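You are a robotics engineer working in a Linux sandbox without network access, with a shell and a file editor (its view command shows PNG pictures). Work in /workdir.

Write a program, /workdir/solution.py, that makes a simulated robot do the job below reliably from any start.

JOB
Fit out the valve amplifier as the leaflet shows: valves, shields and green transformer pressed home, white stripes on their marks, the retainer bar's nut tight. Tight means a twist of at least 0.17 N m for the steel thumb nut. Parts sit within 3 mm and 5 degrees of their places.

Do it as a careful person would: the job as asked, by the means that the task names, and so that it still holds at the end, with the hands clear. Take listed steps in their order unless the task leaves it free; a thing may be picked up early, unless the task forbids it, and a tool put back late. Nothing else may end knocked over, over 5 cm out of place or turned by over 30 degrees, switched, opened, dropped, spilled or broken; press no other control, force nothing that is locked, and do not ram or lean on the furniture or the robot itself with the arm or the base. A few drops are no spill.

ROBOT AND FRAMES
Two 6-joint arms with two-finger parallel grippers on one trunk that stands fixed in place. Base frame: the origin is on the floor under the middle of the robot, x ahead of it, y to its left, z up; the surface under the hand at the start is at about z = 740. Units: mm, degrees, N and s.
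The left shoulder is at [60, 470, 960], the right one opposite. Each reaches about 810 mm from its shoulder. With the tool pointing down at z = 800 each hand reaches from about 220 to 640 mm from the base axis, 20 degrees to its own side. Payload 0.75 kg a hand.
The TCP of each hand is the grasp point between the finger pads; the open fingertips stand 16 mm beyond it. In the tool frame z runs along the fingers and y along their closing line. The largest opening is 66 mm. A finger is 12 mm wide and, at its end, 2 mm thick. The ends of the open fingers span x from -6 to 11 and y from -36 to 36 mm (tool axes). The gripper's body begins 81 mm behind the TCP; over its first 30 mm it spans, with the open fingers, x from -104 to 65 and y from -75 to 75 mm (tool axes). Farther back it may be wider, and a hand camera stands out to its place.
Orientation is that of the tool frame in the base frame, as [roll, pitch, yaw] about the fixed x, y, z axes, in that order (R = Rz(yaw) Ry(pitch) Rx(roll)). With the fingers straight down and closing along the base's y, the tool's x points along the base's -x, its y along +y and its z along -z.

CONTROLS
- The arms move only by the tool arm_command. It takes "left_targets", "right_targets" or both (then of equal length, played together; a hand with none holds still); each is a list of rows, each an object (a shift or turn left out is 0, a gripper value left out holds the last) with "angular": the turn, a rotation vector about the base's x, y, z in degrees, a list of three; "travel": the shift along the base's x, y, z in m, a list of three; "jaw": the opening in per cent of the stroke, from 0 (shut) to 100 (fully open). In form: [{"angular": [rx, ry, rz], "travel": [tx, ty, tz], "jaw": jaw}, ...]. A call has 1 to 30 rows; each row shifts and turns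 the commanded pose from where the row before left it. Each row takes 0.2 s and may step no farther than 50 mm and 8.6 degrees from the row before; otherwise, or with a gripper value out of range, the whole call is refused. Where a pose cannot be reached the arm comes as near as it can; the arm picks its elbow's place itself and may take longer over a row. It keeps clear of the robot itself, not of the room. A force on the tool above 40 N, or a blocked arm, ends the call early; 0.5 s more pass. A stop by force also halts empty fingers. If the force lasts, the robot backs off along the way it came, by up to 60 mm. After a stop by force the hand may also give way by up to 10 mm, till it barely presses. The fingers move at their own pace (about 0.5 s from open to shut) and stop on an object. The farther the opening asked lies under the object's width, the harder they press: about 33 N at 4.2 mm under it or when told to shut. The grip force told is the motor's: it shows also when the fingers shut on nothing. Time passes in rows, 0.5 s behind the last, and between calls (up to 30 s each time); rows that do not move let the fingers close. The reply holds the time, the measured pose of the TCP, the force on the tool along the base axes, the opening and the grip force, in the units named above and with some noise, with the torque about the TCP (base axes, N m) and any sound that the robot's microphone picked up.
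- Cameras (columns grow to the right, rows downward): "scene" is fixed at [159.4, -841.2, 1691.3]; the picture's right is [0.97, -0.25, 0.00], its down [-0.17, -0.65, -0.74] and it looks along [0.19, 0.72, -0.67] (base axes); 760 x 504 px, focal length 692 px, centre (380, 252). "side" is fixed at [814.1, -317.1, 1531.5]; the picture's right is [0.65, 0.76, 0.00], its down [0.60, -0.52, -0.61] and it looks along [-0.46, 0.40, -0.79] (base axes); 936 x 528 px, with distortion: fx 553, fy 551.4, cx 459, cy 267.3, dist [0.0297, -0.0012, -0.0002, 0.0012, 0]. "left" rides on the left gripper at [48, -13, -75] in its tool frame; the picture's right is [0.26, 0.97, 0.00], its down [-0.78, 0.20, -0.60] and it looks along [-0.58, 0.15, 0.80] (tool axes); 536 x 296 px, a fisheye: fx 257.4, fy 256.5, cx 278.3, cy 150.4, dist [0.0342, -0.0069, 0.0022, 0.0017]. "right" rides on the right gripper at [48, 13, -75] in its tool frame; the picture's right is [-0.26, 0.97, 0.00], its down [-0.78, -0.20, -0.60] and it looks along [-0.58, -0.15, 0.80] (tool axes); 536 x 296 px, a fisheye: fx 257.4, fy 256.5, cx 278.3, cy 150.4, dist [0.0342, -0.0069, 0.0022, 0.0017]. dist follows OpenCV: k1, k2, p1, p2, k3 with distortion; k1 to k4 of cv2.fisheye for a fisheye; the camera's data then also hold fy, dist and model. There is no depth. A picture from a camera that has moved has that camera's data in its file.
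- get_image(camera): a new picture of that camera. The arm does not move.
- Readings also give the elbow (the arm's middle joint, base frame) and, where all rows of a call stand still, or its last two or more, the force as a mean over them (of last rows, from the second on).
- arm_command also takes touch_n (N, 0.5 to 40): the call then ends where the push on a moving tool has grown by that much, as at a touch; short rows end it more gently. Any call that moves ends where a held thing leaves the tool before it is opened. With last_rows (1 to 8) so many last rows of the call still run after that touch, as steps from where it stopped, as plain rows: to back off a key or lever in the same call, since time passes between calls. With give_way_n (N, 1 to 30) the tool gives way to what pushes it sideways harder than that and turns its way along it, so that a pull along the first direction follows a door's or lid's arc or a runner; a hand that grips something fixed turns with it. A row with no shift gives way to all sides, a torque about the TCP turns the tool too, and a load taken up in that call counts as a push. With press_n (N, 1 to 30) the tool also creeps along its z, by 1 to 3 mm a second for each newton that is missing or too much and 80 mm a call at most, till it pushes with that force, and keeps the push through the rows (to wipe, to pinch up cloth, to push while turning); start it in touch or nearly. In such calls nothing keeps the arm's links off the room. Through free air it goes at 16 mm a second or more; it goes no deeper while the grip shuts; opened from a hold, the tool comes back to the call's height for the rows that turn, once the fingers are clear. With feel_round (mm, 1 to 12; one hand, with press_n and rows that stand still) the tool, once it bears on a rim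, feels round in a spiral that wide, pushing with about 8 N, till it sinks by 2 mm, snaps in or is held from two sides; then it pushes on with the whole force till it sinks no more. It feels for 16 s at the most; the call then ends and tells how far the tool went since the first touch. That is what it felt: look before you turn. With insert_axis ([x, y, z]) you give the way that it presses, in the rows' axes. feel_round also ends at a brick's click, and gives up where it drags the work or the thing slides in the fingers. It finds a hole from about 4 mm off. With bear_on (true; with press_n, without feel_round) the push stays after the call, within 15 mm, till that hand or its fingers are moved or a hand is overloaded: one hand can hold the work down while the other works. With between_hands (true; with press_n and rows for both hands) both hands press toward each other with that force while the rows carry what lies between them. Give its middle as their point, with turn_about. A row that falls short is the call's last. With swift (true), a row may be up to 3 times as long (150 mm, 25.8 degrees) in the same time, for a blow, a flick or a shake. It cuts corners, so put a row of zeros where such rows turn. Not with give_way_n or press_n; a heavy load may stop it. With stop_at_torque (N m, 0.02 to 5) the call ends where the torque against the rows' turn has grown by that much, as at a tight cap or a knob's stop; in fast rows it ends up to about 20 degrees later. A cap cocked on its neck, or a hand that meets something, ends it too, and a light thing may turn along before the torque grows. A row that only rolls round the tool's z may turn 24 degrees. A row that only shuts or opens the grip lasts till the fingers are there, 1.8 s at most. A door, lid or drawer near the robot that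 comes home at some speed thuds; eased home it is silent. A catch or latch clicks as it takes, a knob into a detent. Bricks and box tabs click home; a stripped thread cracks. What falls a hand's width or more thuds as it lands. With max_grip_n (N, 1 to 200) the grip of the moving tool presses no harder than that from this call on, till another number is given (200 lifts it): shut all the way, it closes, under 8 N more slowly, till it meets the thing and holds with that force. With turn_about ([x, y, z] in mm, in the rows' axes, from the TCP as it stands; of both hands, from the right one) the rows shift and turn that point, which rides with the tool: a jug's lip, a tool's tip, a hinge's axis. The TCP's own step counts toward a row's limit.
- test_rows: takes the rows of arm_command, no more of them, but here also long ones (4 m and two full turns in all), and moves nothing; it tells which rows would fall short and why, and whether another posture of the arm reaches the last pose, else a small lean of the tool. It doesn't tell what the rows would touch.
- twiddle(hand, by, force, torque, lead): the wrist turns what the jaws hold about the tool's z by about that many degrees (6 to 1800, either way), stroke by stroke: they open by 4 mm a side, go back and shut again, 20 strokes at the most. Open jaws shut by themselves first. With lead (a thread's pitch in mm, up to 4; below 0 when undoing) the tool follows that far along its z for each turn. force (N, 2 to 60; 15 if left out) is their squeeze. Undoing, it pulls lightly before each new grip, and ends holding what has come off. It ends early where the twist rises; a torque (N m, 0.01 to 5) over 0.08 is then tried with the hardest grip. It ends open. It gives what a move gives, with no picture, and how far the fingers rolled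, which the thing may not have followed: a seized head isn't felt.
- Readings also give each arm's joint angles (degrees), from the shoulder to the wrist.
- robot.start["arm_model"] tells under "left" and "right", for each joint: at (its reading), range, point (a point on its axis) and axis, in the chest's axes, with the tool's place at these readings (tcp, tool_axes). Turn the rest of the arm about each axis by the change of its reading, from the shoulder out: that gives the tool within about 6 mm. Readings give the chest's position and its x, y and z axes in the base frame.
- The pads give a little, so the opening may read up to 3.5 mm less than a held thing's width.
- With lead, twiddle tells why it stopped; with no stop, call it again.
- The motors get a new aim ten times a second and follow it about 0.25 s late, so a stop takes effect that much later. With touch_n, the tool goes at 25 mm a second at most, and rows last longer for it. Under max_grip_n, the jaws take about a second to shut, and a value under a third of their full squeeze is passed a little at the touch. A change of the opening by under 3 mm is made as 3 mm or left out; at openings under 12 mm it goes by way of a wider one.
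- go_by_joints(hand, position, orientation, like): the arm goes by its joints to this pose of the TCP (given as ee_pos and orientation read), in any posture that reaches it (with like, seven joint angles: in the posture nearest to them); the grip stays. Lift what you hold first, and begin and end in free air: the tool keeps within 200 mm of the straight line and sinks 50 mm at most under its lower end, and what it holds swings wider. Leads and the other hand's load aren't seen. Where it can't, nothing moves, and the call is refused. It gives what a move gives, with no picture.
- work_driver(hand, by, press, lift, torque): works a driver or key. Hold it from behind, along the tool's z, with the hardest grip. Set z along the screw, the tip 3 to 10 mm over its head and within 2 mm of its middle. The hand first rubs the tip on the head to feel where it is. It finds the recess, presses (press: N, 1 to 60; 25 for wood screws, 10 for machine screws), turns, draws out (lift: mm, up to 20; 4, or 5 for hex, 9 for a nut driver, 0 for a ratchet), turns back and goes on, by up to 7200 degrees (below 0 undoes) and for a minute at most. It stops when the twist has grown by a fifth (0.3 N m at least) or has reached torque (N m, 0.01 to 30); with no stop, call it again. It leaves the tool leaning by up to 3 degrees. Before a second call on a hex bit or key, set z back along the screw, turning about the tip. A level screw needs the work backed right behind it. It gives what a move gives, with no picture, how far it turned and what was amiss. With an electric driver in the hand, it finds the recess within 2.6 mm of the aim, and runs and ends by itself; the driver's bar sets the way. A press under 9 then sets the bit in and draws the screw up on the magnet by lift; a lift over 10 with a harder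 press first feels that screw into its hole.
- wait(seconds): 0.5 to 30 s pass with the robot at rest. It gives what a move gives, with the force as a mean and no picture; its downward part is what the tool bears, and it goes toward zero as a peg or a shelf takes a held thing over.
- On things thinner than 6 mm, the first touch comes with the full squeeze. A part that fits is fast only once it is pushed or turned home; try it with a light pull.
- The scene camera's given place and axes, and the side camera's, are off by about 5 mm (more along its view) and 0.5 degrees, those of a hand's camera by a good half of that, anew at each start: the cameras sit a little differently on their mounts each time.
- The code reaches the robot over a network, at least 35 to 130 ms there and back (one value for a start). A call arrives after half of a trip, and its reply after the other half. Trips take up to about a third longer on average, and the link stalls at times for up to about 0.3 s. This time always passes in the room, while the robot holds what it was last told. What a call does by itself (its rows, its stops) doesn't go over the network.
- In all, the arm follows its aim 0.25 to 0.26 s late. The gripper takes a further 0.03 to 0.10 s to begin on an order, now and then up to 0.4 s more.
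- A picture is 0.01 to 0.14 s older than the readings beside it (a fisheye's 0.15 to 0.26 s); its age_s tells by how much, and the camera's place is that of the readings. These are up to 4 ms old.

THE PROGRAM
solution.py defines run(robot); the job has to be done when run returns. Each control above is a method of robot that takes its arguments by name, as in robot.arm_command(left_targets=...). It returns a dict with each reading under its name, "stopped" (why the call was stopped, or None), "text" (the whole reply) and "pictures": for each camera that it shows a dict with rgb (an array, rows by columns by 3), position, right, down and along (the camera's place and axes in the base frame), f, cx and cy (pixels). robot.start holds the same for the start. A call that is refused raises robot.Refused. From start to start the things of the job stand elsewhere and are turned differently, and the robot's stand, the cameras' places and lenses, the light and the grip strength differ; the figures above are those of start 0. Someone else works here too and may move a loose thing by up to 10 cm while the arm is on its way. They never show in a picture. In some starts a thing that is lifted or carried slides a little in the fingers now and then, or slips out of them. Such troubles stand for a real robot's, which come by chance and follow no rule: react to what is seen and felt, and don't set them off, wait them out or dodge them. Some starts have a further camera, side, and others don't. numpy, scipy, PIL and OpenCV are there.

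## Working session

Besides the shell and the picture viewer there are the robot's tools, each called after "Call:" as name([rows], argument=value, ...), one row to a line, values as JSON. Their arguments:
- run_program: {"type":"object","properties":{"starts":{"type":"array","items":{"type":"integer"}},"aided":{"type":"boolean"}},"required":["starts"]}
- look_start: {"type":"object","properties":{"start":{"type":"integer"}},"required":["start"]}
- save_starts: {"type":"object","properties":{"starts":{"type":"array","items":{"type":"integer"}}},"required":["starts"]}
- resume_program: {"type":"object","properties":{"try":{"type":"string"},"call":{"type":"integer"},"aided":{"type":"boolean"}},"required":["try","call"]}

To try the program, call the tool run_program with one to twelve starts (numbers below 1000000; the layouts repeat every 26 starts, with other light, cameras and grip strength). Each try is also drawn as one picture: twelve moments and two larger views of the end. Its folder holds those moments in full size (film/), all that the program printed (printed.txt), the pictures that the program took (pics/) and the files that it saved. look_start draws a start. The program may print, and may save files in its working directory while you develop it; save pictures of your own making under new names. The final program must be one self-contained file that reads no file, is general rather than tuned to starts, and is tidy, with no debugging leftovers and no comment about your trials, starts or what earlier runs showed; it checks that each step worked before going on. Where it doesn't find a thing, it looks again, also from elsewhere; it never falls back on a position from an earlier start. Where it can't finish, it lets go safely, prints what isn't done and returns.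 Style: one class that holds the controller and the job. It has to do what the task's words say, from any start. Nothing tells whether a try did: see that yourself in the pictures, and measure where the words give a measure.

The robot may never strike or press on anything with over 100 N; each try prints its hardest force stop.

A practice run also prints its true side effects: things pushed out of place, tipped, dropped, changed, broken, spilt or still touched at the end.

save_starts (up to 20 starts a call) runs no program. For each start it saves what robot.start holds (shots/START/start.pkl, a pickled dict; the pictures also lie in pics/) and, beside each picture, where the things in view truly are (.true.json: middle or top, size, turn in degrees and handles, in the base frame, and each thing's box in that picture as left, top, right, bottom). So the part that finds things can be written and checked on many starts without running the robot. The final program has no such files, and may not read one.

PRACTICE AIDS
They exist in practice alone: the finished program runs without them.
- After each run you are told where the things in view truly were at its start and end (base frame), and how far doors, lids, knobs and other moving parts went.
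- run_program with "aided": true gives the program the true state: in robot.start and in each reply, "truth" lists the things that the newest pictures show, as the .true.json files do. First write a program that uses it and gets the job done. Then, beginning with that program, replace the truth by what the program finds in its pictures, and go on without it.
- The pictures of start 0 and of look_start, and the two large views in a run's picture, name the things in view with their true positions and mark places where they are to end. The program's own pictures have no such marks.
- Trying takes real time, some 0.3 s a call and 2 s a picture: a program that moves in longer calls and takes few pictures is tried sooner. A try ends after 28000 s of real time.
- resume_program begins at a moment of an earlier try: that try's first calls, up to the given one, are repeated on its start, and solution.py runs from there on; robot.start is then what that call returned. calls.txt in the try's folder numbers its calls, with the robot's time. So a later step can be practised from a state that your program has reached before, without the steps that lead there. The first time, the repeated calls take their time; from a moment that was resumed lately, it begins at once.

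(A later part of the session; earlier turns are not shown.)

View /workdir/dev/v1.png

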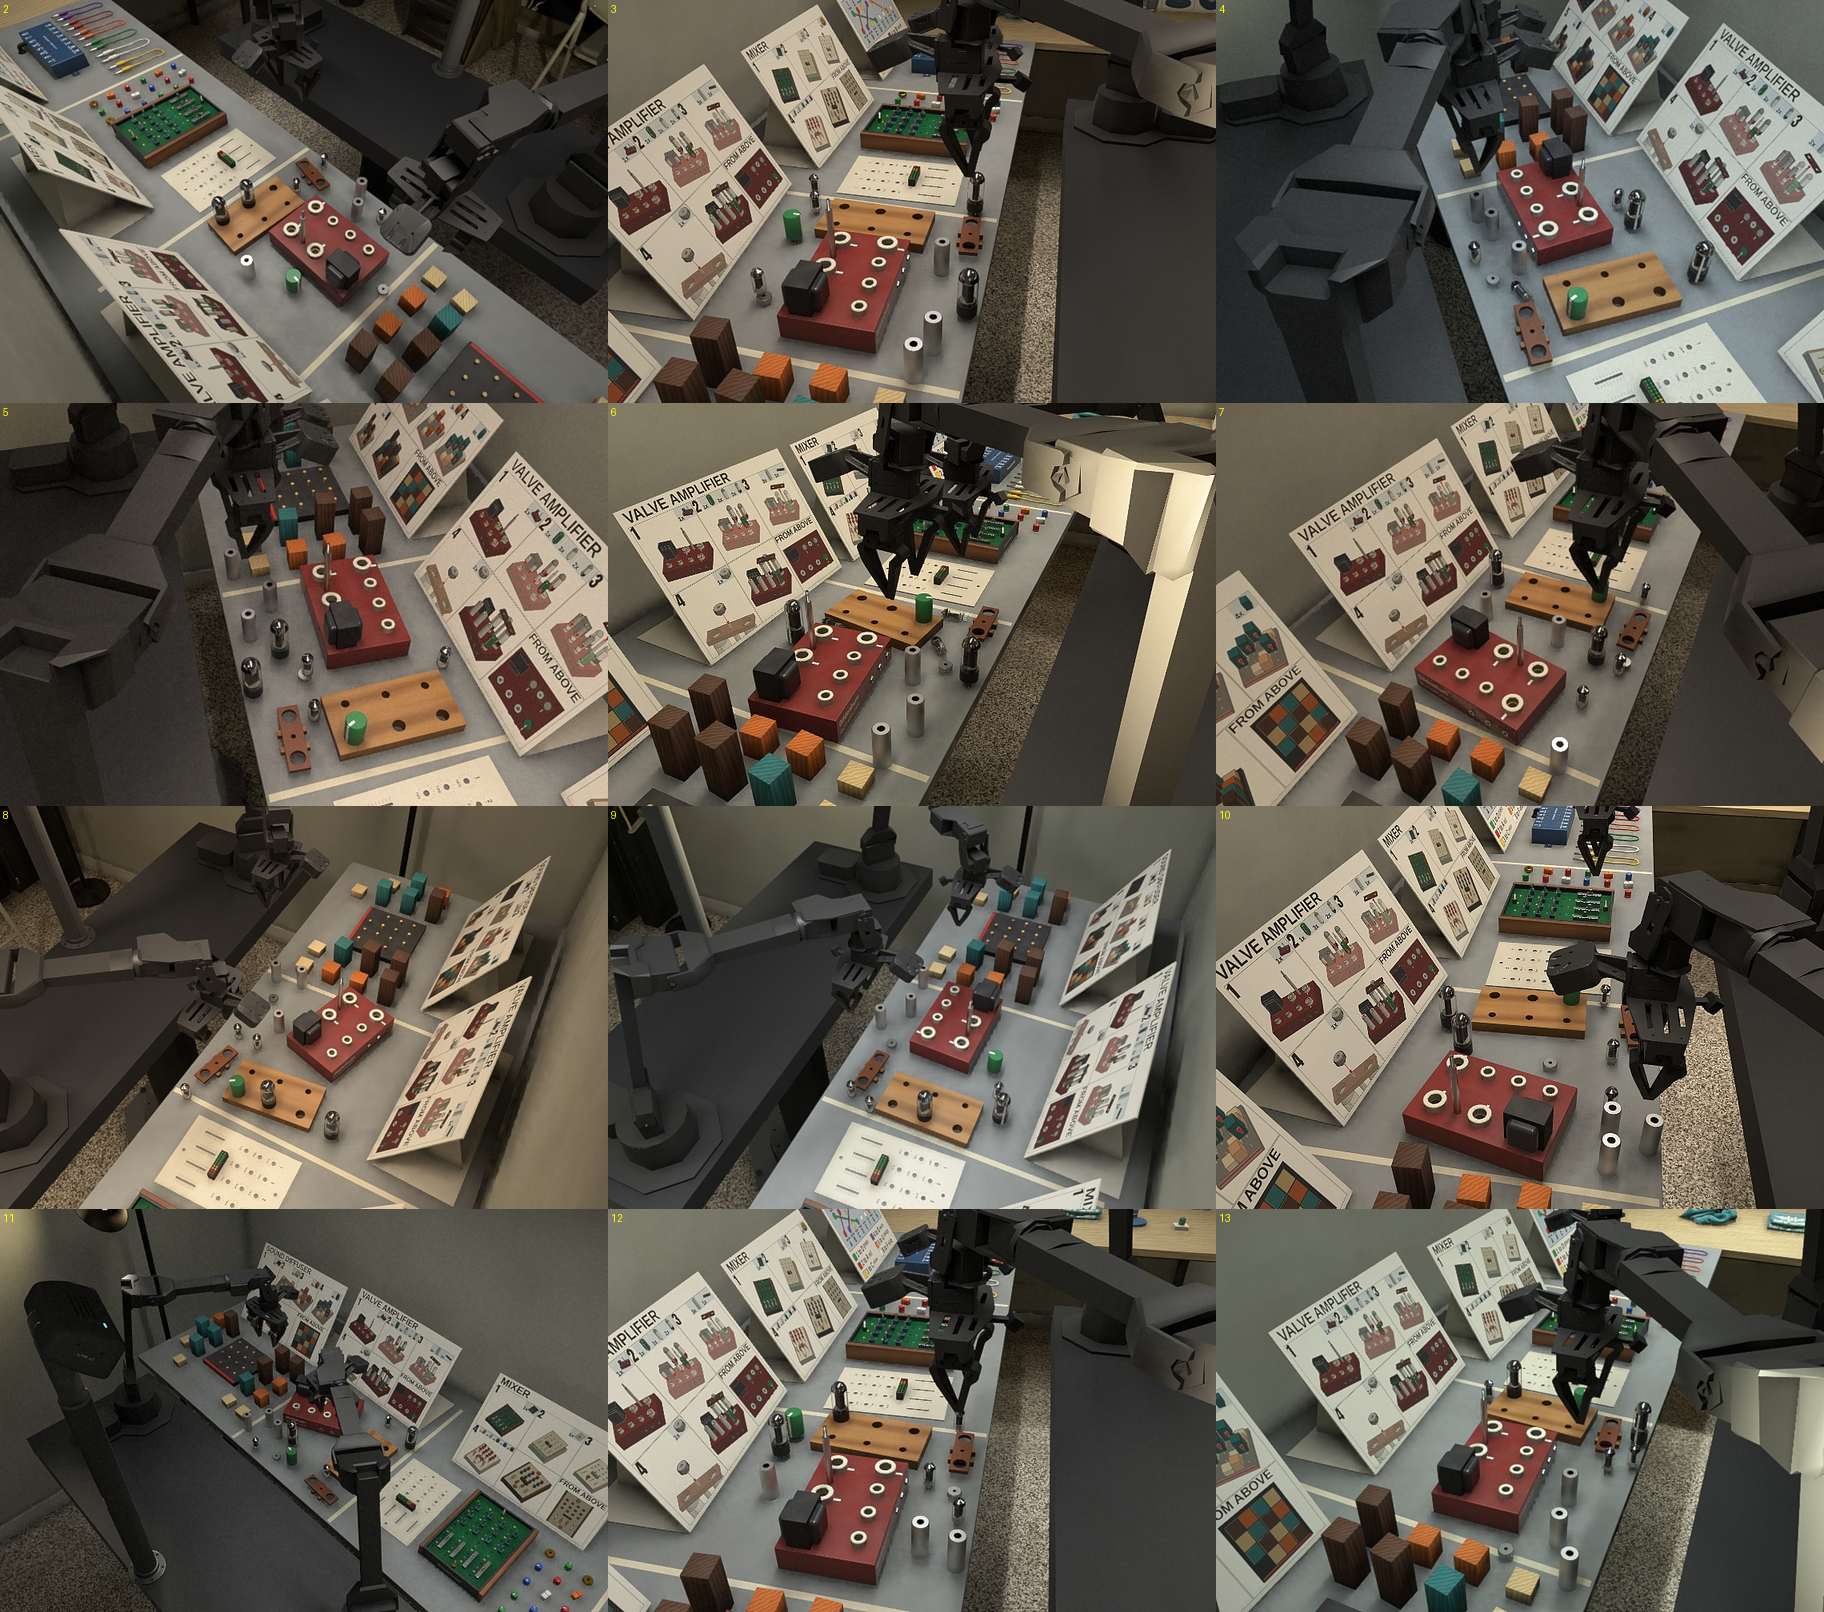

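View /workdir/dev/v2.png

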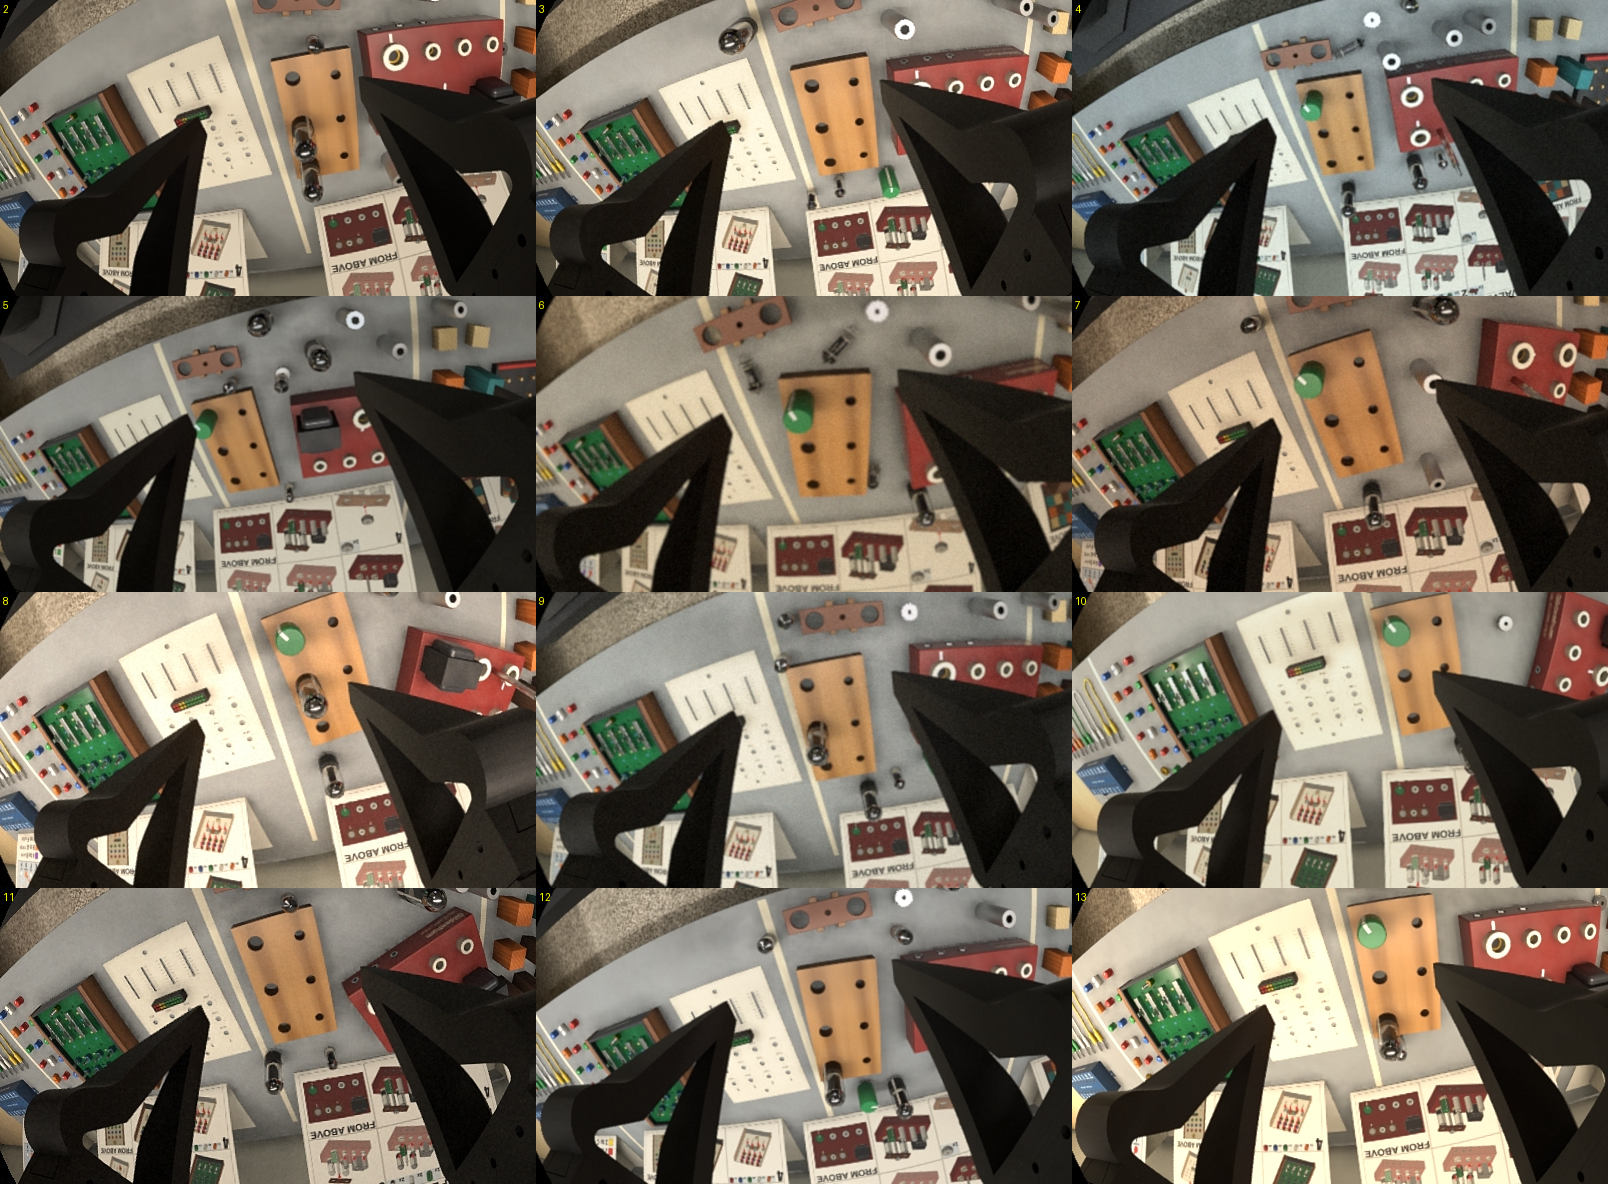

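```bash
cd /workdir; cat > dev/base.py <<'E'
import pickle, time
import numpy as np
from scipy.spatial.transform import Rotation as Rot
np.set_printoptions(precision=2, suppress=True, linewidth=160)
DOWN = np.diag([-1.0, 1.0, -1.0])
def Rz(a): return Rot.from_euler('z', a, degrees=True).as_matrix()
def Ry(a): return Rot.from_euler('y', a, degrees=True).as_matrix()
def Rx(a): return Rot.from_euler('x', a, degrees=True).as_matrix()
class X:
    def __init__(s, robot):
        s.r = robot; s.last = robot.start; s.log = [('start', {}, robot.start)]
    def call(s, name, **kw):
        t0 = time.time()
        o = getattr(s.r, name)(**kw)
        o['wall'] = time.time() - t0
        s.log.append((name, kw, o))
        if 'left_ee_pos' in o: s.last = o
        return o
    def pose(s, h):
        return np.array(s.last[h + '_ee_pos']), Rot.from_euler('xyz', s.last[h + '_orientation'], degrees=True).as_matrix()
    def rel(s, h, d=(0, 0, 0), w=(0, 0, 0), jaw=None, step=30, astep=7, hold=0, **kw):
        d = np.array(d, float); w = np.array(w, float)
        n = int(max(1, np.ceil(np.linalg.norm(d) / step), np.ceil(np.linalg.norm(w) / astep)))
        rows = [dict(travel=list(d / n / 1000), angular=list(w / n)) for _ in range(n)] + [dict() for _ in range(hold)]
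        if jaw is not None: rows[0]['jaw'] = jaw
        while rows:
            o = s.call('arm_command', **{h + '_targets': rows[:30]}, **kw); rows = rows[30:]
        return o
    def go(s, h, p, R=None, it=1, **kw):
        for i in range(it):
            p0, R0 = s.pose(h)
            w = Rot.from_matrix(R @ R0.T).as_rotvec(degrees=True) if R is not None else np.zeros(3)
            o = s.rel(h, np.array(p) - p0, w, **kw)
            p1, R1 = s.pose(h)
            print('go', h, np.array(p), 'err', p1 - p, Rot.from_matrix(R1 @ R.T).as_rotvec(degrees=True) if R is not None else '', 'F', o[h + '_force'], o['stopped'], 't', o['t'])
        return o
    def pic(s, c): return s.call('get_image', camera=c)
    def save(s): pickle.dump(s.log, open('log.pkl', 'wb'))
E
cat dev/base.py > solution.py; cat >> solution.py <<'E'
def run(robot):
    x = X(robot)
    try:
        o = x.go('right', [400, -100, 1000], DOWN)
        print(o['text']); print(o.keys(), o['pictures'].keys(), o['wall'])
        o = x.pic('right'); print(o['text']); print(o.keys(), o['wall'])
        x.go('right', [400, -100, 1000], DOWN, it=2)
        o = x.call('wait', seconds=1); print(o['text'], o['wall'])
        x.go('left', [300, 330, 1050], DOWN)
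        x.go('right', [440, 40, 980], DOWN, it=2); x.pic('right')
        x.go('right', [440, 40, 980], Ry(25) @ DOWN, it=2); x.pic('right')
        x.go('right', [400, 20, 900], Ry(0) @ DOWN, it=2); x.pic('right'); x.pic('scene'); x.pic('side')
        for d in [(1,0,0)]*5+[(-1,0,0)]*8+[(0,1,0)]*5+[(0,-1,0)]*8+[(0,0,1)]*6+[(0,0,-1)]*8:
            o = x.rel('right', d); print(d, o['right_ee_pos'], o['right_orientation'], o['right_force'], round(o['wall'],2))
        print(x.call('test_rows', right_targets=[dict(travel=[0.3,0.2,0])])['text'])
    finally:
        x.save()
E
```

```text
(no output)
```

Call:
run_program(starts=[0], aided=true)

```text
start 0: the program ran to its end; ended at 43 s after 58 calls; force stops 0; side effects: none; picture: runs/004_start0/film.png
truly, at the start (base frame, mm): valve amplifier middle [461.0, 57.0, 822.0], turned -93.0 degrees; retainer bar middle [317.0, -125.0, 756.0], turned -80.0 degrees; large valve middle [610.0, -66.0, 787.0], turned -35.0 degrees; large valve middle [622.0, -154.0, 787.0], turned 85.0 degrees; small valve middle [604.0, -13.0, 768.0], turned -164.0 degrees; small valve middle [271.0, -24.0, 768.0], turned -52.0 degrees; small valve middle [561.0, -206.0, 768.0], turned 65.0 degrees; green transformer middle [393.0, -161.0, 781.0], turned -65.0 degrees; valve shield middle [309.0, 85.0, 773.0], turned 87.0 degrees; valve shield middle [326.0, 140.0, 773.0], turned -177.0 degrees; valve shield middle [342.0, 202.0, 773.0], turned 31.0 degrees; steel thumb nut middle [263.0, 230.0, 747.0], turned -92.0 degrees; orange block middle [410.0, 263.0, 765.0], turned -94.0 degrees; short cream block middle [330.0, 263.0, 752.0], turned -90.0 degrees; wooden rest middle [317.0, -125.0, 746.0], turned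 10.0 degrees; teal block middle [410.0, 337.0, 777.0], turned -98.0 degrees
truly, at the end (base frame, mm): valve amplifier middle [461.0, 57.0, 822.0], turned -93.0 degrees; retainer bar middle [317.0, -125.0, 756.0], turned -80.0 degrees; large valve middle [610.0, -66.0, 787.0], turned -35.0 degrees; large valve middle [622.0, -154.0, 787.0], turned 85.0 degrees; small valve middle [604.0, -13.0, 768.0], turned -164.0 degrees; small valve middle [271.0, -24.0, 768.0], turned -52.0 degrees; small valve middle [561.0, -206.0, 768.0], turned 65.0 degrees; green transformer middle [393.0, -161.0, 781.0], turned -65.0 degrees; valve shield middle [309.0, 85.0, 773.0], turned 87.0 degrees; valve shield middle [326.0, 140.0, 773.0], turned -177.0 degrees; valve shield middle [342.0, 202.0, 773.0], turned 31.0 degrees; steel thumb nut middle [263.0, 230.0, 747.0], turned -92.0 degrees; valve rack middle [468.0, -131.0, 751.0], turned -90.0 degrees; wooden rest middle [317.0, -125.0, 746.0], turned 10.0 degrees; orange block middle [410.0, 263.0, 765.0], turned -94.0 degrees; teal block middle [410.0, 337.0, 777.0], turned -98.0 degrees
5
(-1, 0, 0) [401.5, 2.5, 890.9] [-178.3, -1.0, 179.9] [12.3, 15.9, -1.2] 0.59
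(-1, 0, 0) [400.2, 2.6, 892.0] [-178.4, -0.9, 179.9] [14.3, 19.8, -0.9] 0.53
(-1, 0, 0) [400.0, 2.3, 890.8] [-178.3, -1.0, 179.9] [14.7, 20.4, -0.5] 0.56
(-1, 0, 0) [398.8, 3.2, 890.2] [-178.3, -1.0, 179.9] [15.5, 21.3, 0.4] 0.58
(0, 1, 0) [398.9, 3.5, 892.4] [-178.5, -0.9, 179.9] [-2.2, -3.7, -6.7] 0.56
(0, 1, 0) [399.9, 5.4, 906.9] [-179.6, 0.0, 179.9] [-9.3, -13.0, -2.8] 1.27
(0, 1, 0) [400.2, 7.0, 913.2] [179.9, 0.3, 179.9] [-9.2, -13.8, -0.9] 0.57
(0, 1, 0) [399.2, 8.2, 913.6] [179.9, 0.3, 179.9] [-7.1, -10.4, -1.1] 0.6
(0, 1, 0) [399.2, 8.3, 913.7] [179.9, 0.3, 179.9] [-5.4, -8.2, 1.2] 0.59
(0, -1, 0) [399.2, 8.4, 913.6] [179.9, 0.3, 179.9] [-5.3, -7.1, 0.5] 0.64
(0, -1, 0) [399.5, 8.5, 914.2] [179.9, 0.3, 179.9] [-4.5, -7.1, 0.4] 0.51
(0, -1, 0) [397.6, 6.0, 893.1] [-178.4, -0.9, 179.9] [10.5, 15.6, -1.5] 0.65
(0, -1, 0) [396.9, 5.2, 890.7] [-178.3, -1.0, 179.9] [13.6, 19.2, -1.3] 1.27
(0, -1, 0) [396.5, 4.5, 891.0] [-178.3, -1.0, 179.9] [15.1, 22.3, -0.1] 0.62
(0, -1, 0) [396.3, 3.9, 891.5] [-178.3, -0.9, 179.9] [15.5, 22.0, 0.7] 0.6
(0, -1, 0) [396.0, 3.3, 890.8] [-178.2, -1.0, 179.9] [15.6, 23.8, -0.6] 0.68
(0, -1, 0) [395.6, 1.6, 891.7] [-178.3, -0.9, 179.9] [17.5, 23.9, 1.1] 0.63
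(0, 0, 1) [396.2, 1.9, 895.9] [-178.6, -0.8, 179.9] [-5.3, -5.1, -5.0] 0.75
(0, 0, 1) [396.9, 1.9, 898.6] [-178.8, -0.6, 179.9] [0.6, 3.0, -2.8] 0.75
(0, 0, 1) [397.0, 1.9, 901.8] [-178.9, -0.5, 179.9] [-6.8, -9.0, -5.1] 1.3
(0, 0, 1) [397.4, 2.4, 908.0] [-179.3, -0.3, 179.9] [-9.5, -12.7, -4.1] 0.59
(0, 0, 1) [397.7, 2.9, 913.6] [-179.6, 0.0, 179.9] [-10.4, -14.7, -3.9] 0.6
(0, 0, 1) [397.7, 2.7, 911.6] [-179.5, -0.1, 179.9] [7.7, 11.9, 2.2] 0.6
(0, 0, -1) [397.7, 2.5, 911.5] [-179.5, -0.1, 179.9] [-10.3, -13.1, -3.8] 0.64
(0, 0, -1) [398.1, 2.9, 909.7] [-179.4, -0.2, 179.9] [7.6, 12.8, 3.4] 0.64
(0, 0, -1) [398.1, 2.8, 909.6] [-179.4, -0.2, 179.9] [6.7, 10.9, 2.8] 0.55
(0, 0, -1) [397.8, 2.3, 904.5] [-179.1, -0.4, 179.9] [10.8, 14.4, 3.1] 1.29
(0, 0, -1) [397.7, 1.9, 899.4] [-178.8, -0.6, 179.9] [12.6, 18.1, 2.1] 0.57
(0, 0, -1) [397.5, 1.9, 897.5] [-178.8, -0.6, 179.9] [13.3, 18.4, 1.5] 0.59
(0, 0, -1) [397.5, 1.9, 897.4] [-178.8, -0.6, 179.9] [12.9, 18.4, 2.0] 0.57
(0, 0, -1) [397.5, 1.7, 894.4] [-178.7, -0.7, 179.9] [14.3, 19.8, 1.8] 0.71
right hand would fall short: row 1 (row 1: the arm is stretched; short by 354.0 mm and 0.0 degrees; no clear posture reaches the last pose from here)
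```

```bash
cd /workdir; cut -c1-400 runs/004_start0/printed.txt | head -80; ls runs/004_start0 runs/004_start0/pics | head -40; head -5 runs/004_start0/calls.txt | cut -c1-300
```

```text
go right [ 400 -100 1000] err [-3.6 -1.4 -0.6] [-0.   0.1  0.1] F [-13.0, -13.8, -5.7] None t 1.7
t: 1.7
left_ee_pos: [327.0, 137.4, 1043.1]
left_orientation: [179.3, -0.4, -180.0]
left_force: [-0.4, 2.2, -1.2]
left_torque: [-0.14, -0.03, -0.02]
left_gripper_width: 66.0
left_gripper_force: 0.0
left_joint angles: [51.3, 13.8, 0.0, 75.0, -0.1, 92.0, 51.2]
left_elbow: [140.9, 368.9, 1237.0]
right_ee_pos: [396.4, -101.4, 999.4]
right_orientation: [180.0, -0.1, -179.9]
right_force: [-13.0, -13.8, -5.7]
right_torque: [0.13, -0.23, -0.06]
right_gripper_width: 66.0
right_gripper_force: 0.1
right_joint angles: [47.6, 29.4, 0.0, 59.3, 0.1, 91.4, 47.5]
right_elbow: [194.0, -323.0, 1191.9]
right joints allow a turn about the tool's z of: [120.0, -220.0]
chest position: [0.1, -0.0, 960.0]
chest axes: [[1.0, 0.0, 0.0], [0.0, 1.0, 0.0], [0.0, 0.0, 1.0]]
dict_keys(['stopped', 'text', 't', 'left_ee_pos', 'left_orientation', 'left_force', 'left_torque', 'left_gripper_width', 'left_gripper_force', 'left_joint angles', 'left_elbow', 'right_ee_pos', 'right_orientation', 'right_force', 'right_torque', 'right_gripper_width', 'right_gripper_force', 'right_joint angles', 'right_elbow', "right joints allow a turn about the tool's z of", 'chest position', 'c
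taken
dict_keys(['stopped', 'text', 'taken', 'truth', 'pictures', 'wall']) 1.6209945678710938
go right [ 400 -100 1000] err [0.  0.6 0.5] [ 0.2 -0.1  0. ] F [-14.5, -12.8, -7.0] None t 2.5
go right [ 400 -100 1000] err [ 0.4  0.  -0.6] [0.  0.  0.1] F [-13.2, -13.8, -5.4] None t 3.2
t: 4.8
left_ee_pos: [326.9, 137.3, 1043.2]
left_orientation: [179.3, -0.4, 179.9]
left_force: [-0.5, 1.3, -0.8]
left_mean force: [-0.8, 1.28, -0.55]
left_torque: [-0.13, 0.0, 0.0]
left_gripper_width: 66.0
left_gripper_force: 0.1
left_joint angles: [51.3, 13.8, 0.0, 75.0, -0.1, 92.0, 51.2]
left_elbow: [140.9, 368.9, 1237.0]
right_ee_pos: [400.7, -99.8, 999.7]
right_orientation: [180.0, 0.0, -180.0]
right_force: [-11.8, -12.7, -4.6]
right_mean force: [-12.78, -13.1, -5.65]
right_torque: [0.29, -0.1, -0.02]
right_gripper_width: 66.0
right_gripper_force: 0.1
right_joint angles: [47.4, 30.4, 0.0, 57.4, 0.0, 92.1, 47.3]
right_elbow: [198.0, -320.0, 1188.1]
chest position: [0.1, -0.0, 960.0]
chest axes: [[1.0, 0.0, 0.0], [0.0, 1.0, 0.0], [0.0, 0.0, 1.0]] 0.9739305973052979
go left [ 300  330 1050] err [ 2.7 -4.2  2.5] [-0.4  0.3  0.1] F [8.8, -6.9, 3.3] None t 6.8
go right [440  40 980] err [-19.5 -80.8   7.5] [-0.2  0.1  0.1] F [-5.8, -7.8, -1.6] None t 8.0
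go right [440  40 980] err [-20.2 -80.7   6.7] [-0.4  0.3  0.1] F [-4.6, -5.9, -1.0] None t 8.7
go right [440  40 980] err [-20.2 -80.6   6.8] [ -0.37 -24.8    0.19] F [-3.9, -5.9, -0.3] None t 9.6
go right [440  40 980] err [-20.2 -80.5   6.8] [ -0.37 -24.8    0.19] F [-2.3, -4.1, 0.8] None t 10.3
go right [400  20 900] err [  4.8 -16.7  28.3] [ 0.7 -0.8  0. ] F [-0.3, -1.0, 3.4] None t 11.7
go right [400  20 900] err [  1.7 -14.5  13.8] [-0.2 -0.1 -0. ] F [-3.8, -4.8, 1.0] None t 12.5
(1, 0, 0) [401.4, 5.3, 908.1] [-179.7, 0.0, -180.0] [4.5, 6.8, 1.3] 0.59
(1, 0, 0) [401.8, 5.8, 913.4] [-180.0, 0.2, 180.0] [-8.4, -12.6, -0.8] 0.58
(1, 0, 0) [402.6, 5.8, 914.0] [179.9, 0.3, 179.9] [-8.5, -10.0, 0.0] 0.57
(1, 0, 0) [403.3, 5.7, 913.3] [179.9, 0.3, 180.0] [-7.1, -9.3, 0.1] 0.55
(1, 0, 0) [404.0, 5.4, 913.3] [179.9, 0.3, 180.0] [-3.9, -3.6, 1.7] 0.6
(-1, 0, 0) [404.1, 5.4, 913.3] [179.9, 0.3, 180.0] [-2.6, -3.5, 2.1] 0.56
(-1, 0, 0) [404.1, 5.4, 913.2] [179.9, 0.3, 179.9] [-2.8, -3.8, 1.8] 0.61
(-1, 0, 0) [404.1, 5.3, 913.1] [179.9, 0.3, 179.9] [-3.1, -5.5, 0.4] 1.23
(-1, 0, 0) [403.5, 4.3, 908.3] [-179.6, 0.0, -180.0] [4.6, 4.6, 1.5] 0.65
(-1, 0, 0) [401.5, 2.5, 890.9] [-178.3, -1.0, 179.9] [12.3, 15.9, -1.2] 0.59
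(-1, 0, 0) [400.2, 2.6, 892.0] [-178.4, -0.9, 179.9] [14.3, 19.8, -0.9] 0.53
(-1, 0, 0) [400.0, 2.3, 890.8] [-178.3, -1.0, 179.9] [14.7, 20.4, -0.5] 0.56
(-1, 0, 0) [398.8, 3.2, 890.2] [-178.3, -1.0, 179.9] [15.5, 21.3, 0.4] 0.58
(0, 1, 0) [398.9, 3.5, 892.4] [-178.5, -0.9, 179.9] [-2.2, -3.7, -6.7] 0.56
(0, 1, 0) [399.9, 5.4, 906.9] [-179.6, 0.0, 179.9] [-9.3, -13.0, -2.8] 1.27
(0, 1, 0) [400.2, 7.0, 913.2] [179.9, 0.3, 179.9] [-9.2, -13.8, -0.9] 0.57
(0, 1, 0) [399.2, 8.2, 913.6] [179.9, 0.3, 179.9] [-7.1, -10.4, -1.1] 0.6
(0, 1, 0) [399.2, 8.3, 913.7] [179.9, 0.3, 179.9] [-5.4, -8.2, 1.2] 0.59
(0, -1, 0) [399.2, 8.4, 913.6] [179.9, 0.3, 179.9] [-5.3, -7.1, 0.5] 0.64
(0, -1, 0) [399.5, 8.5, 914.2] [179.9, 0.3, 179.9] [-4.5, -7.1, 0.4] 0.51
(0, -1, 0) [397.6, 6.0, 893.1] [-178.4, -0.9, 179.9] [10.5, 15.6, -1.5] 0.65
(0, -1, 0) [396.9, 5.2, 890.7] [-178.3, -1.0, 179.9] [13.6, 19.2, -1.3] 1.27
(0, -1, 0) [396.5, 4.5, 891.0] [-178.3, -1.0, 179.9] [15.1, 22.3, -0.1] 0.62
(0, -1, 0) [396.3, 3.9, 891.5] [-178.3, -0.9, 179.9] [15.5, 22.0, 0.7] 0.6
(0, -1, 0) [396.0, 3.3, 890.8] [-178.2, -1.0, 179.9] [15.6, 23.8, -0.6] 0.68
(0, -1, 0) [395.6, 1.6, 891.7] [-178.3, -0.9, 179.9] [17.5, 23.9, 1.1] 0.63
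runs/004_start0:
calls.txt
film
film.png
log.pkl
pics
printed.txt
solution.py

runs/004_start0/pics:
000_left.json
000_left.png
000_right.json
000_right.png
000_scene.json
000_scene.png
000_side.json
000_side.png
002_right.json
002_right.png
010_right.json
010_right.png
013_right.json
013_right.png
017_right.json
017_right.png
018_scene.json
018_scene.png
019_side.json
019_side.png
1 1.7 s arm_command
2 1.7 s get_image
3 2.5 s arm_command
4 3.2 s arm_command
5 4.8 s wait
```

```bash
cd /workdir; which gcc cc g++ clang; python3 - <<'E'
import importlib
for m in ['torch','sklearn','numba','matplotlib','skimage','mujoco','jax']:
    try: importlib.import_module(m); print(m,'yes')
    except Exception as e: print(m,'no')
E
cat >> dev/base.py <<'E'
SH = {'left': np.array([60., 470, 960]), 'right': np.array([60., -470, 960])}
L1, L2, L3, BEND = 305.94, 300.0, 200.0, 11.31
def fk(h, q):
    """q: 6 joints (deg) without the dummy"""
    s = -1 if h == 'left' else 1
    R = Rz(s * q[0]) @ Ry(q[1]); p = SH[h] + R @ np.array([60., 0, 300]); e = p
    R = R @ Ry(q[2]); p = p + R @ np.array([0, 0, L2]); w = p
    R = R @ Rz(s * q[3]) @ Ry(q[4]) @ Rz(s * q[5])
    return p + R[:, 2] * L3, R, e, w
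def q6(o, h): return np.delete(np.array(o[h + '_joint angles']), 2)
def tool(psi, th): return Rz(psi) @ Ry(-th) @ DOWN
def ik(h, p, R):
    s = -1 if h == 'left' else 1
    w = p - R[:, 2] * L3 - SH[h]; d = np.linalg.norm(w)
    if d > L1 + L2: return None
    az = np.degrees(np.arctan2(w[1], w[0]))
    a = np.degrees(np.arccos((L1**2 + d*d - L2**2) / (2 * L1 * d)))
    b = 180 - np.degrees(np.arccos((L1**2 + L2**2 - d*d) / (2 * L1 * L2)))
    q2 = np.degrees(np.arctan2(np.hypot(w[0], w[1]), w[2])) - a - BEND; q4 = b + BEND
    e = Rot.from_matrix((Rz(az) @ Ry(q2 + q4)).T @ R).as_euler('ZYZ', degrees=True)
    return np.array([s * az, q2, q4, s * e[0], e[1], s * e[2]]), d
E
python3 - <<'E'
import sys; sys.path.insert(0,'dev')
from base import *
L=pickle.load(open('runs/004_start0/log.pkl','rb'))
for n,k,o in L[:16]:
    if 'left_ee_pos' not in o: continue
    for h in ('left','right'):
        p,R,e,w=fk(h,q6(o,h)); Rm=Rot.from_euler('xyz',o[h+'_orientation'],degrees=True).as_matrix()
        print(h,p-o[h+'_ee_pos'],Rot.from_matrix(R@Rm.T).as_rotvec(degrees=True),ik(h,np.array(o[h+'_ee_pos']),Rm),q6(o,h))
print(tool(0,30))
for p in [(420,-30,950),(380,-80,950),(420,-30,900)]:
  for th in (0,15,30,45): print(p,th,ik('right',np.array(p,float),tool(45,th)))
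E
```

```text
torch no
sklearn no
numba no
matplotlib no
skimage no
mujoco yes
jax no
left [ 0.48 -0.59  0.23] [-0.05 -0.06 -0.1 ] (array([51.29, 13.7 , 75.19,  0.01, 91.89, 51.29]), np.float64(514.2170167908121)) [51.3 13.8 75.   0.  91.9 51.2]
right [ 0.04  0.53 -0.19] [-0.03  0.05  0.1 ] (array([49.86,  5.07, 81.63, -0.02, 93.94, 49.86]), np.float64(495.41034555276156)) [49.9  5.2 81.5  0.  94.  49.8]
left [ 0.23 -0.4   0.23] [-0.01  0.02 -0.09] (array([51.3 , 13.7 , 75.19, -0.13, 91.91, 51.3 ]), np.float64(514.2226872273147)) [51.3 13.8 75.  -0.1 92.  51.2]
right [-0.1   0.21 -0.68] [-0.01  0.04  0.  ] (array([47.59, 29.35, 59.25,  0.07, 91.47, 47.49]), np.float64(553.6953640322783)) [47.6 29.4 59.3  0.1 91.4 47.5]
left [ 0.23 -0.3   0.13] [-0.01  0.02 -0.09] (array([51.31, 13.72, 75.14, -0.13, 91.94, 51.31]), np.float64(514.3428980547915)) [51.3 13.8 75.  -0.1 92.  51.2]
right [ 0.39  0.08 -0.4 ] [0.01 0.04 0.1 ] (array([47.44, 30.11, 57.78,  0.06, 91.9 , 47.44]), np.float64(556.8030794210406)) [47.4 30.2 57.7  0.1 91.9 47.3]
left [ 0.33 -0.3   0.13] [-0.01  0.02 -0.09] (array([51.32, 13.7 , 75.16, -0.13, 91.93, 51.32]), np.float64(514.2907227919148)) [51.3 13.8 75.  -0.1 92.  51.2]
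right [ 0.32  0.54 -0.54] [-0. -0. -0.] (array([47.39, 30.25, 57.75,  0.  , 92.  , 47.29]), np.float64(556.8523323108201)) [47.4 30.4 57.6  0.  92.  47.3]
left [ 0.33 -0.3   0.13] [-0.01  0.02  0.01] (array([51.32, 13.7 , 75.16, -0.13, 91.93, 51.22]), np.float64(514.2900824765733)) [51.3 13.8 75.  -0.1 92.  51.2]
right [0.23 0.56 0.21] [ 0.07 -0.07  0.1 ] (array([47.38, 30.34, 57.54,  0.  , 92.12, 47.38]), np.float64(557.2976045166532)) [47.4 30.4 57.4  0.  92.1 47.3]
left [-0.06 -0.18 -0.11] [ 0.02  0.04 -0.08] (array([ 30.36, -14.54, 107.01,   0.5 ,  87.58,  30.44]), np.float64(406.63949256535665)) [ 30.4 -14.5 107.    0.5  87.6  30.4]
right [-0.15  0.46 -0.97] [-0.07  0.07  0.1 ] (array([47.35, 30.36, 57.45,  0.  , 92.19, 47.35]), np.float64(557.4825737186768)) [47.4 30.5 57.4  0.  92.2 47.3]
left [ 0.28 -0.06  0.26] [-0.08  0.04 -0.08] (array([ 30.28, -14.64, 107.19,   0.41,  87.56,  30.46]), np.float64(405.9437594312668)) [ 30.2 -14.6 107.1   0.5  87.6  30.3]
right [-0.3   0.07 -0.5 ] [-0.03  0.09  0.1 ] (array([ 49.99,  54.79,  15.01,  -0.06, 110.41,  49.87]), np.float64(605.6233559196704)) [ 50.   54.7  15.3   0.  110.3  49.8]
left [ 0.06  0.03 -0.16] [-0.03  0.02 -0.08] (array([ 30.24, -14.61, 107.18,   0.46,  87.63,  30.42]), np.float64(405.98428308710373)) [ 30.2 -14.6 107.2   0.5  87.6  30.3]
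right [-0.43  0.5  -0.67] [0.02 0.02 0.1 ] (array([ 50.04,  55.97,  12.82,  -0.03, 111.71,  49.93]), np.float64(605.8871095763707)) [ 50.1  55.3  14.3   0.  110.9  49.9]
left [ 0.26 -0.07 -0.06] [-0.03  0.02 -0.08] (array([ 30.24, -14.65, 107.24,   0.46,  87.61,  30.42]), np.float64(405.75733267710194)) [ 30.2 -14.6 107.2   0.5  87.6  30.3]
right [-0.43  0.4  -0.77] [0.02 0.12 0.1 ] (array([ 50.08,  55.43,  13.88,  -0.11, 111.12,  49.94]), np.float64(605.7879721705345)) [ 50.1  55.3  14.3   0.  110.9  49.9]
left [ 0.36 -0.17  0.04] [-0.03  0.02 -0.08] (array([ 30.23, -14.68, 107.28,   0.46,  87.59,  30.41]), np.float64(405.5904047712776)) [ 30.2 -14.6 107.2   0.5  87.6  30.3]
right [-0.33  0.42 -0.28] [0.09 0.06 0.1 ] (array([ 50.08,  55.78,  13.18,  -0.11, 111.47,  49.94]), np.float64(605.8590898221817)) [ 50.1  55.3  14.2   0.  110.9  49.9]
left [ 0.34 -0.49 -0.38] [ 0.02  0.11 -0.08] (array([ 30.18, -14.77, 107.39,   0.46,  87.58,  30.36]), np.float64(405.1637748914985)) [ 30.2 -14.6 107.3   0.5  87.6  30.3]
right [ 0.09  0.25 -0.79] [-0.01  0.06  0.04] (array([ 54.01,  61.33,  13.81,  -0.24, 103.83,  53.94]), np.float64(605.7958067026153)) [ 54.   62.6  11.4  -0.2 105.   53.9]
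left [ 0.44 -0.49 -0.38] [ 0.02  0.01 -0.08] (array([ 30.15, -14.73, 107.35,   0.51,  87.66,  30.33]), np.float64(405.3108513635055)) [ 30.2 -14.6 107.3   0.5  87.6  30.3]
right [-0.3   0.2  -1.02] [-0.08  0.06  0.05] (array([ 54.37,  62.58,  14.14,  -0.2 , 103.38,  54.32]), np.float64(605.7549773666055)) [ 54.4  62.9  13.7  -0.2 103.6  54.3]
[[-0.87  0.    0.5 ]
 [ 0.    1.    0.  ]
 [-0.5   0.   -0.87]]
(420, -30, 950) 0 (array([50.71, 51.88, 28.14, -0.  , 99.98,  5.71]), np.float64(599.4163828258284))
(420, -30, 950) 15 (array([51.28, 34.3 , 61.6 , -1.74, 69.19,  6.69]), np.float64(548.5182149111673))
(420, -30, 950) 30 (array([51.93, 24.95, 81.2 , -4.97, 44.13,  9.58]), np.float64(496.6878430110955))
(420, -30, 950) 45 (array([ 52.59,  19.77,  96.04, -15.75,  20.14,  20.21]), np.float64(447.7405195816588))
(380, -80, 950) 0 (array([50.63, 31.17, 65.65, -0.  , 83.18,  5.63]), np.float64(539.0732788777422))
(380, -80, 950) 15 (array([51.27, 20.83, 83.82, -1.86, 60.45,  6.98]), np.float64(488.63144532198646))
(380, -80, 950) 30 (array([52.02, 13.4 , 99.08, -5.72, 37.84, 10.61]), np.float64(436.72272147939873))
(380, -80, 950) 45 (array([ 52.82,   9.21, 111.93, -21.59,  15.15,  26.44]), np.float64(387.00332411395874))
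(420, -30, 900) 0 (array([50.71, 50.08, 41.17, -0.  , 88.76,  5.71]), np.float64(585.4912467321778))
(420, -30, 900) 15 (array([51.28, 36.32, 67.76, -1.86, 61.02,  6.97]), np.float64(533.9042194659564))
(420, -30, 900) 30 (array([51.93, 28.34, 85.74, -5.85, 36.25, 10.73]), np.float64(482.5746629479483))
(420, -30, 900) 45 (array([ 52.59,  24.43,  99.37, -25.3 ,  12.63,  30.15]), np.float64(435.69420153534617))which: no gcc in (/usr/local/sbin:/usr/local/bin:/usr/sbin:/usr/bin:/sbin:/bin)
which: no cc in (/usr/local/sbin:/usr/local/bin:/usr/sbin:/usr/bin:/sbin:/bin)
which: no g++ in (/usr/local/sbin:/usr/local/bin:/usr/sbin:/usr/bin:/sbin:/bin)
which: no clang in (/usr/local/sbin:/usr/local/bin:/usr/sbin:/usr/bin:/sbin:/bin)
```

View /workdir/runs/004_start0/pics/017_right.png

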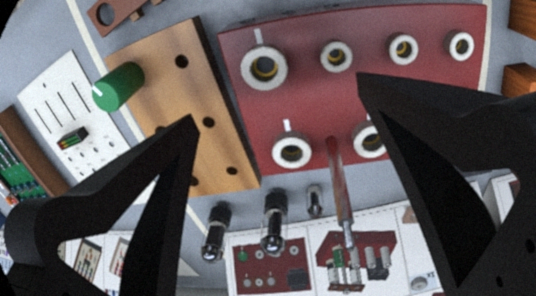

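```bash
cd /workdir; cat dev/base.py > solution.py; cat >> solution.py <<'E'
def run(robot):
    x = X(robot)
    try:
        x.go('left', [250, 400, 1050], DOWN)
        z = np.array([0.6546, 0.756, 0.0]); v = np.array([-0.463, 0.4009, -0.7905])
        P = np.array([814.1, -317.1, 1531.5]) + 380 * v + 70 * z
        x.go('right', [450, -200, 1150], tool(40, 40))
        for xx in (-v, np.cross(z, v)):
            xx = xx if xx[2] < 0 else -xx
            R = np.column_stack([xx, np.cross(z, xx), z])
            x.go('right', P, R, it=2, jaw=100); x.pic('side')
            x.rel('right', jaw=35, hold=4); x.pic('side'); x.pic('right')
            x.rel('right', jaw=0, hold=4); x.pic('side'); x.pic('right')
        x.go('right', [380, -150, 1050], tool(40, 20), jaw=100)
        rng = np.random.default_rng(0)
        for h, sg in (('right', 1), ('left', -1)):
            n = 0
            while n < 16:
                psi, th = sg * rng.uniform(-10, 110), rng.uniform(-10, 35)
                R = tool(psi, th) 
                look = Rz(psi) @ Ry(-th - rng.uniform(12, 25)) @ np.array([0, 0, -1.])
                cam = np.array([461, 57, 790]) + rng.uniform(-15, 15, 3) - look * rng.uniform(200, 340)
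                p = cam - R @ np.array([48, 0, -75])
                s = ik(h, p, R)
                if s is None or s[1] > 580 or p[2] < 935 or abs(s[0][4]) < 15: continue
                n += 1
                x.go(h, p, R, hold=2); x.pic(h)
            x.go(h, [250, -sg * 400, 1050], DOWN)
    finally:
        x.save()
E
cat > dev/reach.py <<'E'
import sys; sys.path.insert(0,'dev')
from base import *
import json,glob
def things(s):
    th={}
    for f in glob.glob(f'shots/{s}/pics/*.true.json'):
        for t in json.load(open(f))['things']: th[(t['name'],tuple(t['centre']))]=t
    return list(th.values())
if __name__=='__main__':
  for s in range(26):
    T=things(s); a=[t for t in T if t['name']=='valve amplifier'][0]
    def rr(p): return min(np.hypot(p[0]-60,p[1]-470),np.hypot(p[0]-60,p[1]+470))
    def W(u,v): return np.array(a['centre'])+Rz(a['yaw'])@[u,v,0]
    st=W(45,35)
    print(s,a['yaw'],'stud',st[:2].round(),'L %d R %d'%(np.hypot(st[0]-60,st[1]-470),np.hypot(st[0]-60,st[1]+470)),'socks',[int(rr(W(*q))) for q in [(80,-40),(80,35),(10,35),(20,-40),(-30,-40),(-80,-40)]],'parts',sorted(int(rr(t['centre'])) for t in T if t['name'] in('small valve','large valve','green transformer','valve shield','steel thumb nut'))[-4:])
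E
python3 dev/reach.py
```

```text
0 -93.0 stud [494.  10.] L 631 R 647 socks [573, 620, 608, 561, 525, 492] parts [566, 644, 682, 710]
1 76.0 stud [472. 202.] L 491 R 788 socks [553, 481, 503, 570, 588, 610] parts [543, 601, 678, 688]
2 -89.0 stud [481. 112.] L 552 R 717 socks [525, 576, 530, 480, 446, 416] parts [583, 594, 649, 672]
3 -89.0 stud [538.  70.] L 623 R 720 socks [594, 646, 600, 551, 517, 486] parts [659, 690, 695, 752]
4 -89.0 stud [479. -12.] L 638 R 620 socks [544, 595, 612, 572, 533, 495] parts [517, 624, 666, 692]
5 88.0 stud [438.  37.] L 574 R 632 socks [605, 549, 600, 644, 622, 587] parts [482, 495, 511, 615]
6 -85.0 stud [565. 113.] L 618 R 771 socks [588, 641, 596, 545, 512, 482] parts [550, 558, 713, 720]
7 170.0 stud [433. 142.] L 496 R 716 socks [429, 466, 526, 484, 531, 578] parts [515, 578, 666, 695]
8 73.0 stud [499. 148.] L 544 R 758 socks [606, 533, 556, 623, 641, 662] parts [511, 524, 533, 640]
9 -93.0 stud [484.  39.] L 604 R 662 socks [577, 628, 581, 532, 498, 466] parts [522, 665, 678, 688]
10 -13.0 stud [601. -14.] L 725 R 707 socks [672, 728, 686, 632, 602, 574] parts [530, 546, 642, 655]
11 -65.0 stud [567. 101.] L 626 R 763 socks [626, 657, 596, 571, 525, 481] parts [484, 507, 638, 710]
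12 -90.0 stud [525.  71.] L 612 R 713 socks [583, 636, 590, 540, 507, 476] parts [621, 699, 712, 751]
13 -86.0 stud [548. -29.] L 698 R 657 socks [577, 636, 672, 617, 592, 554] parts [482, 557, 580, 633]
14 -82.0 stud [552.  -6.] L 684 R 676 socks [595, 656, 657, 620, 579, 539] parts [519, 540, 662, 710]
15 -174.0 stud [530. -52.] L 701 R 629 socks [620, 601, 657, 659, 693, 729] parts [548, 560, 620, 652]
16 -176.0 stud [516.  23.] L 638 R 671 socks [559, 615, 661, 602, 640, 680] parts [542, 575, 673, 715]
17 -174.0 stud [432.  69.] L 546 R 655 socks [465, 526, 568, 505, 541, 579] parts [505, 529, 579, 684]
18 -88.0 stud [473. 119.] L 541 R 719 socks [515, 565, 518, 470, 435, 404] parts [632, 647, 689, 705]
19 -90.0 stud [475. -79.] L 688 R 570 socks [492, 546, 594, 537, 576, 543] parts [523, 604, 612, 703]
20 -94.0 stud [482.  34.] L 606 R 656 socks [579, 628, 584, 535, 500, 469] parts [606, 621, 649, 699]
21 -90.0 stud [475.  21.] L 611 R 642 socks [568, 616, 586, 543, 505, 469] parts [510, 650, 661, 687]
22 -90.0 stud [475. 121.] L 542 R 722 socks [512, 565, 520, 469, 436, 407] parts [579, 622, 698, 720]
23 -90.0 stud [475.  21.] L 611 R 642 socks [568, 616, 586, 543, 505, 469] parts [607, 654, 668, 695]
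24 -97.0 stud [582. -26.] L 720 R 685 socks [609, 660, 699, 645, 615, 588] parts [574, 574, 655, 697]
25 -95.0 stud [537. -40.] L 698 R 642 socks [566, 617, 668, 613, 592, 560] parts [535, 556, 666, 712]
```

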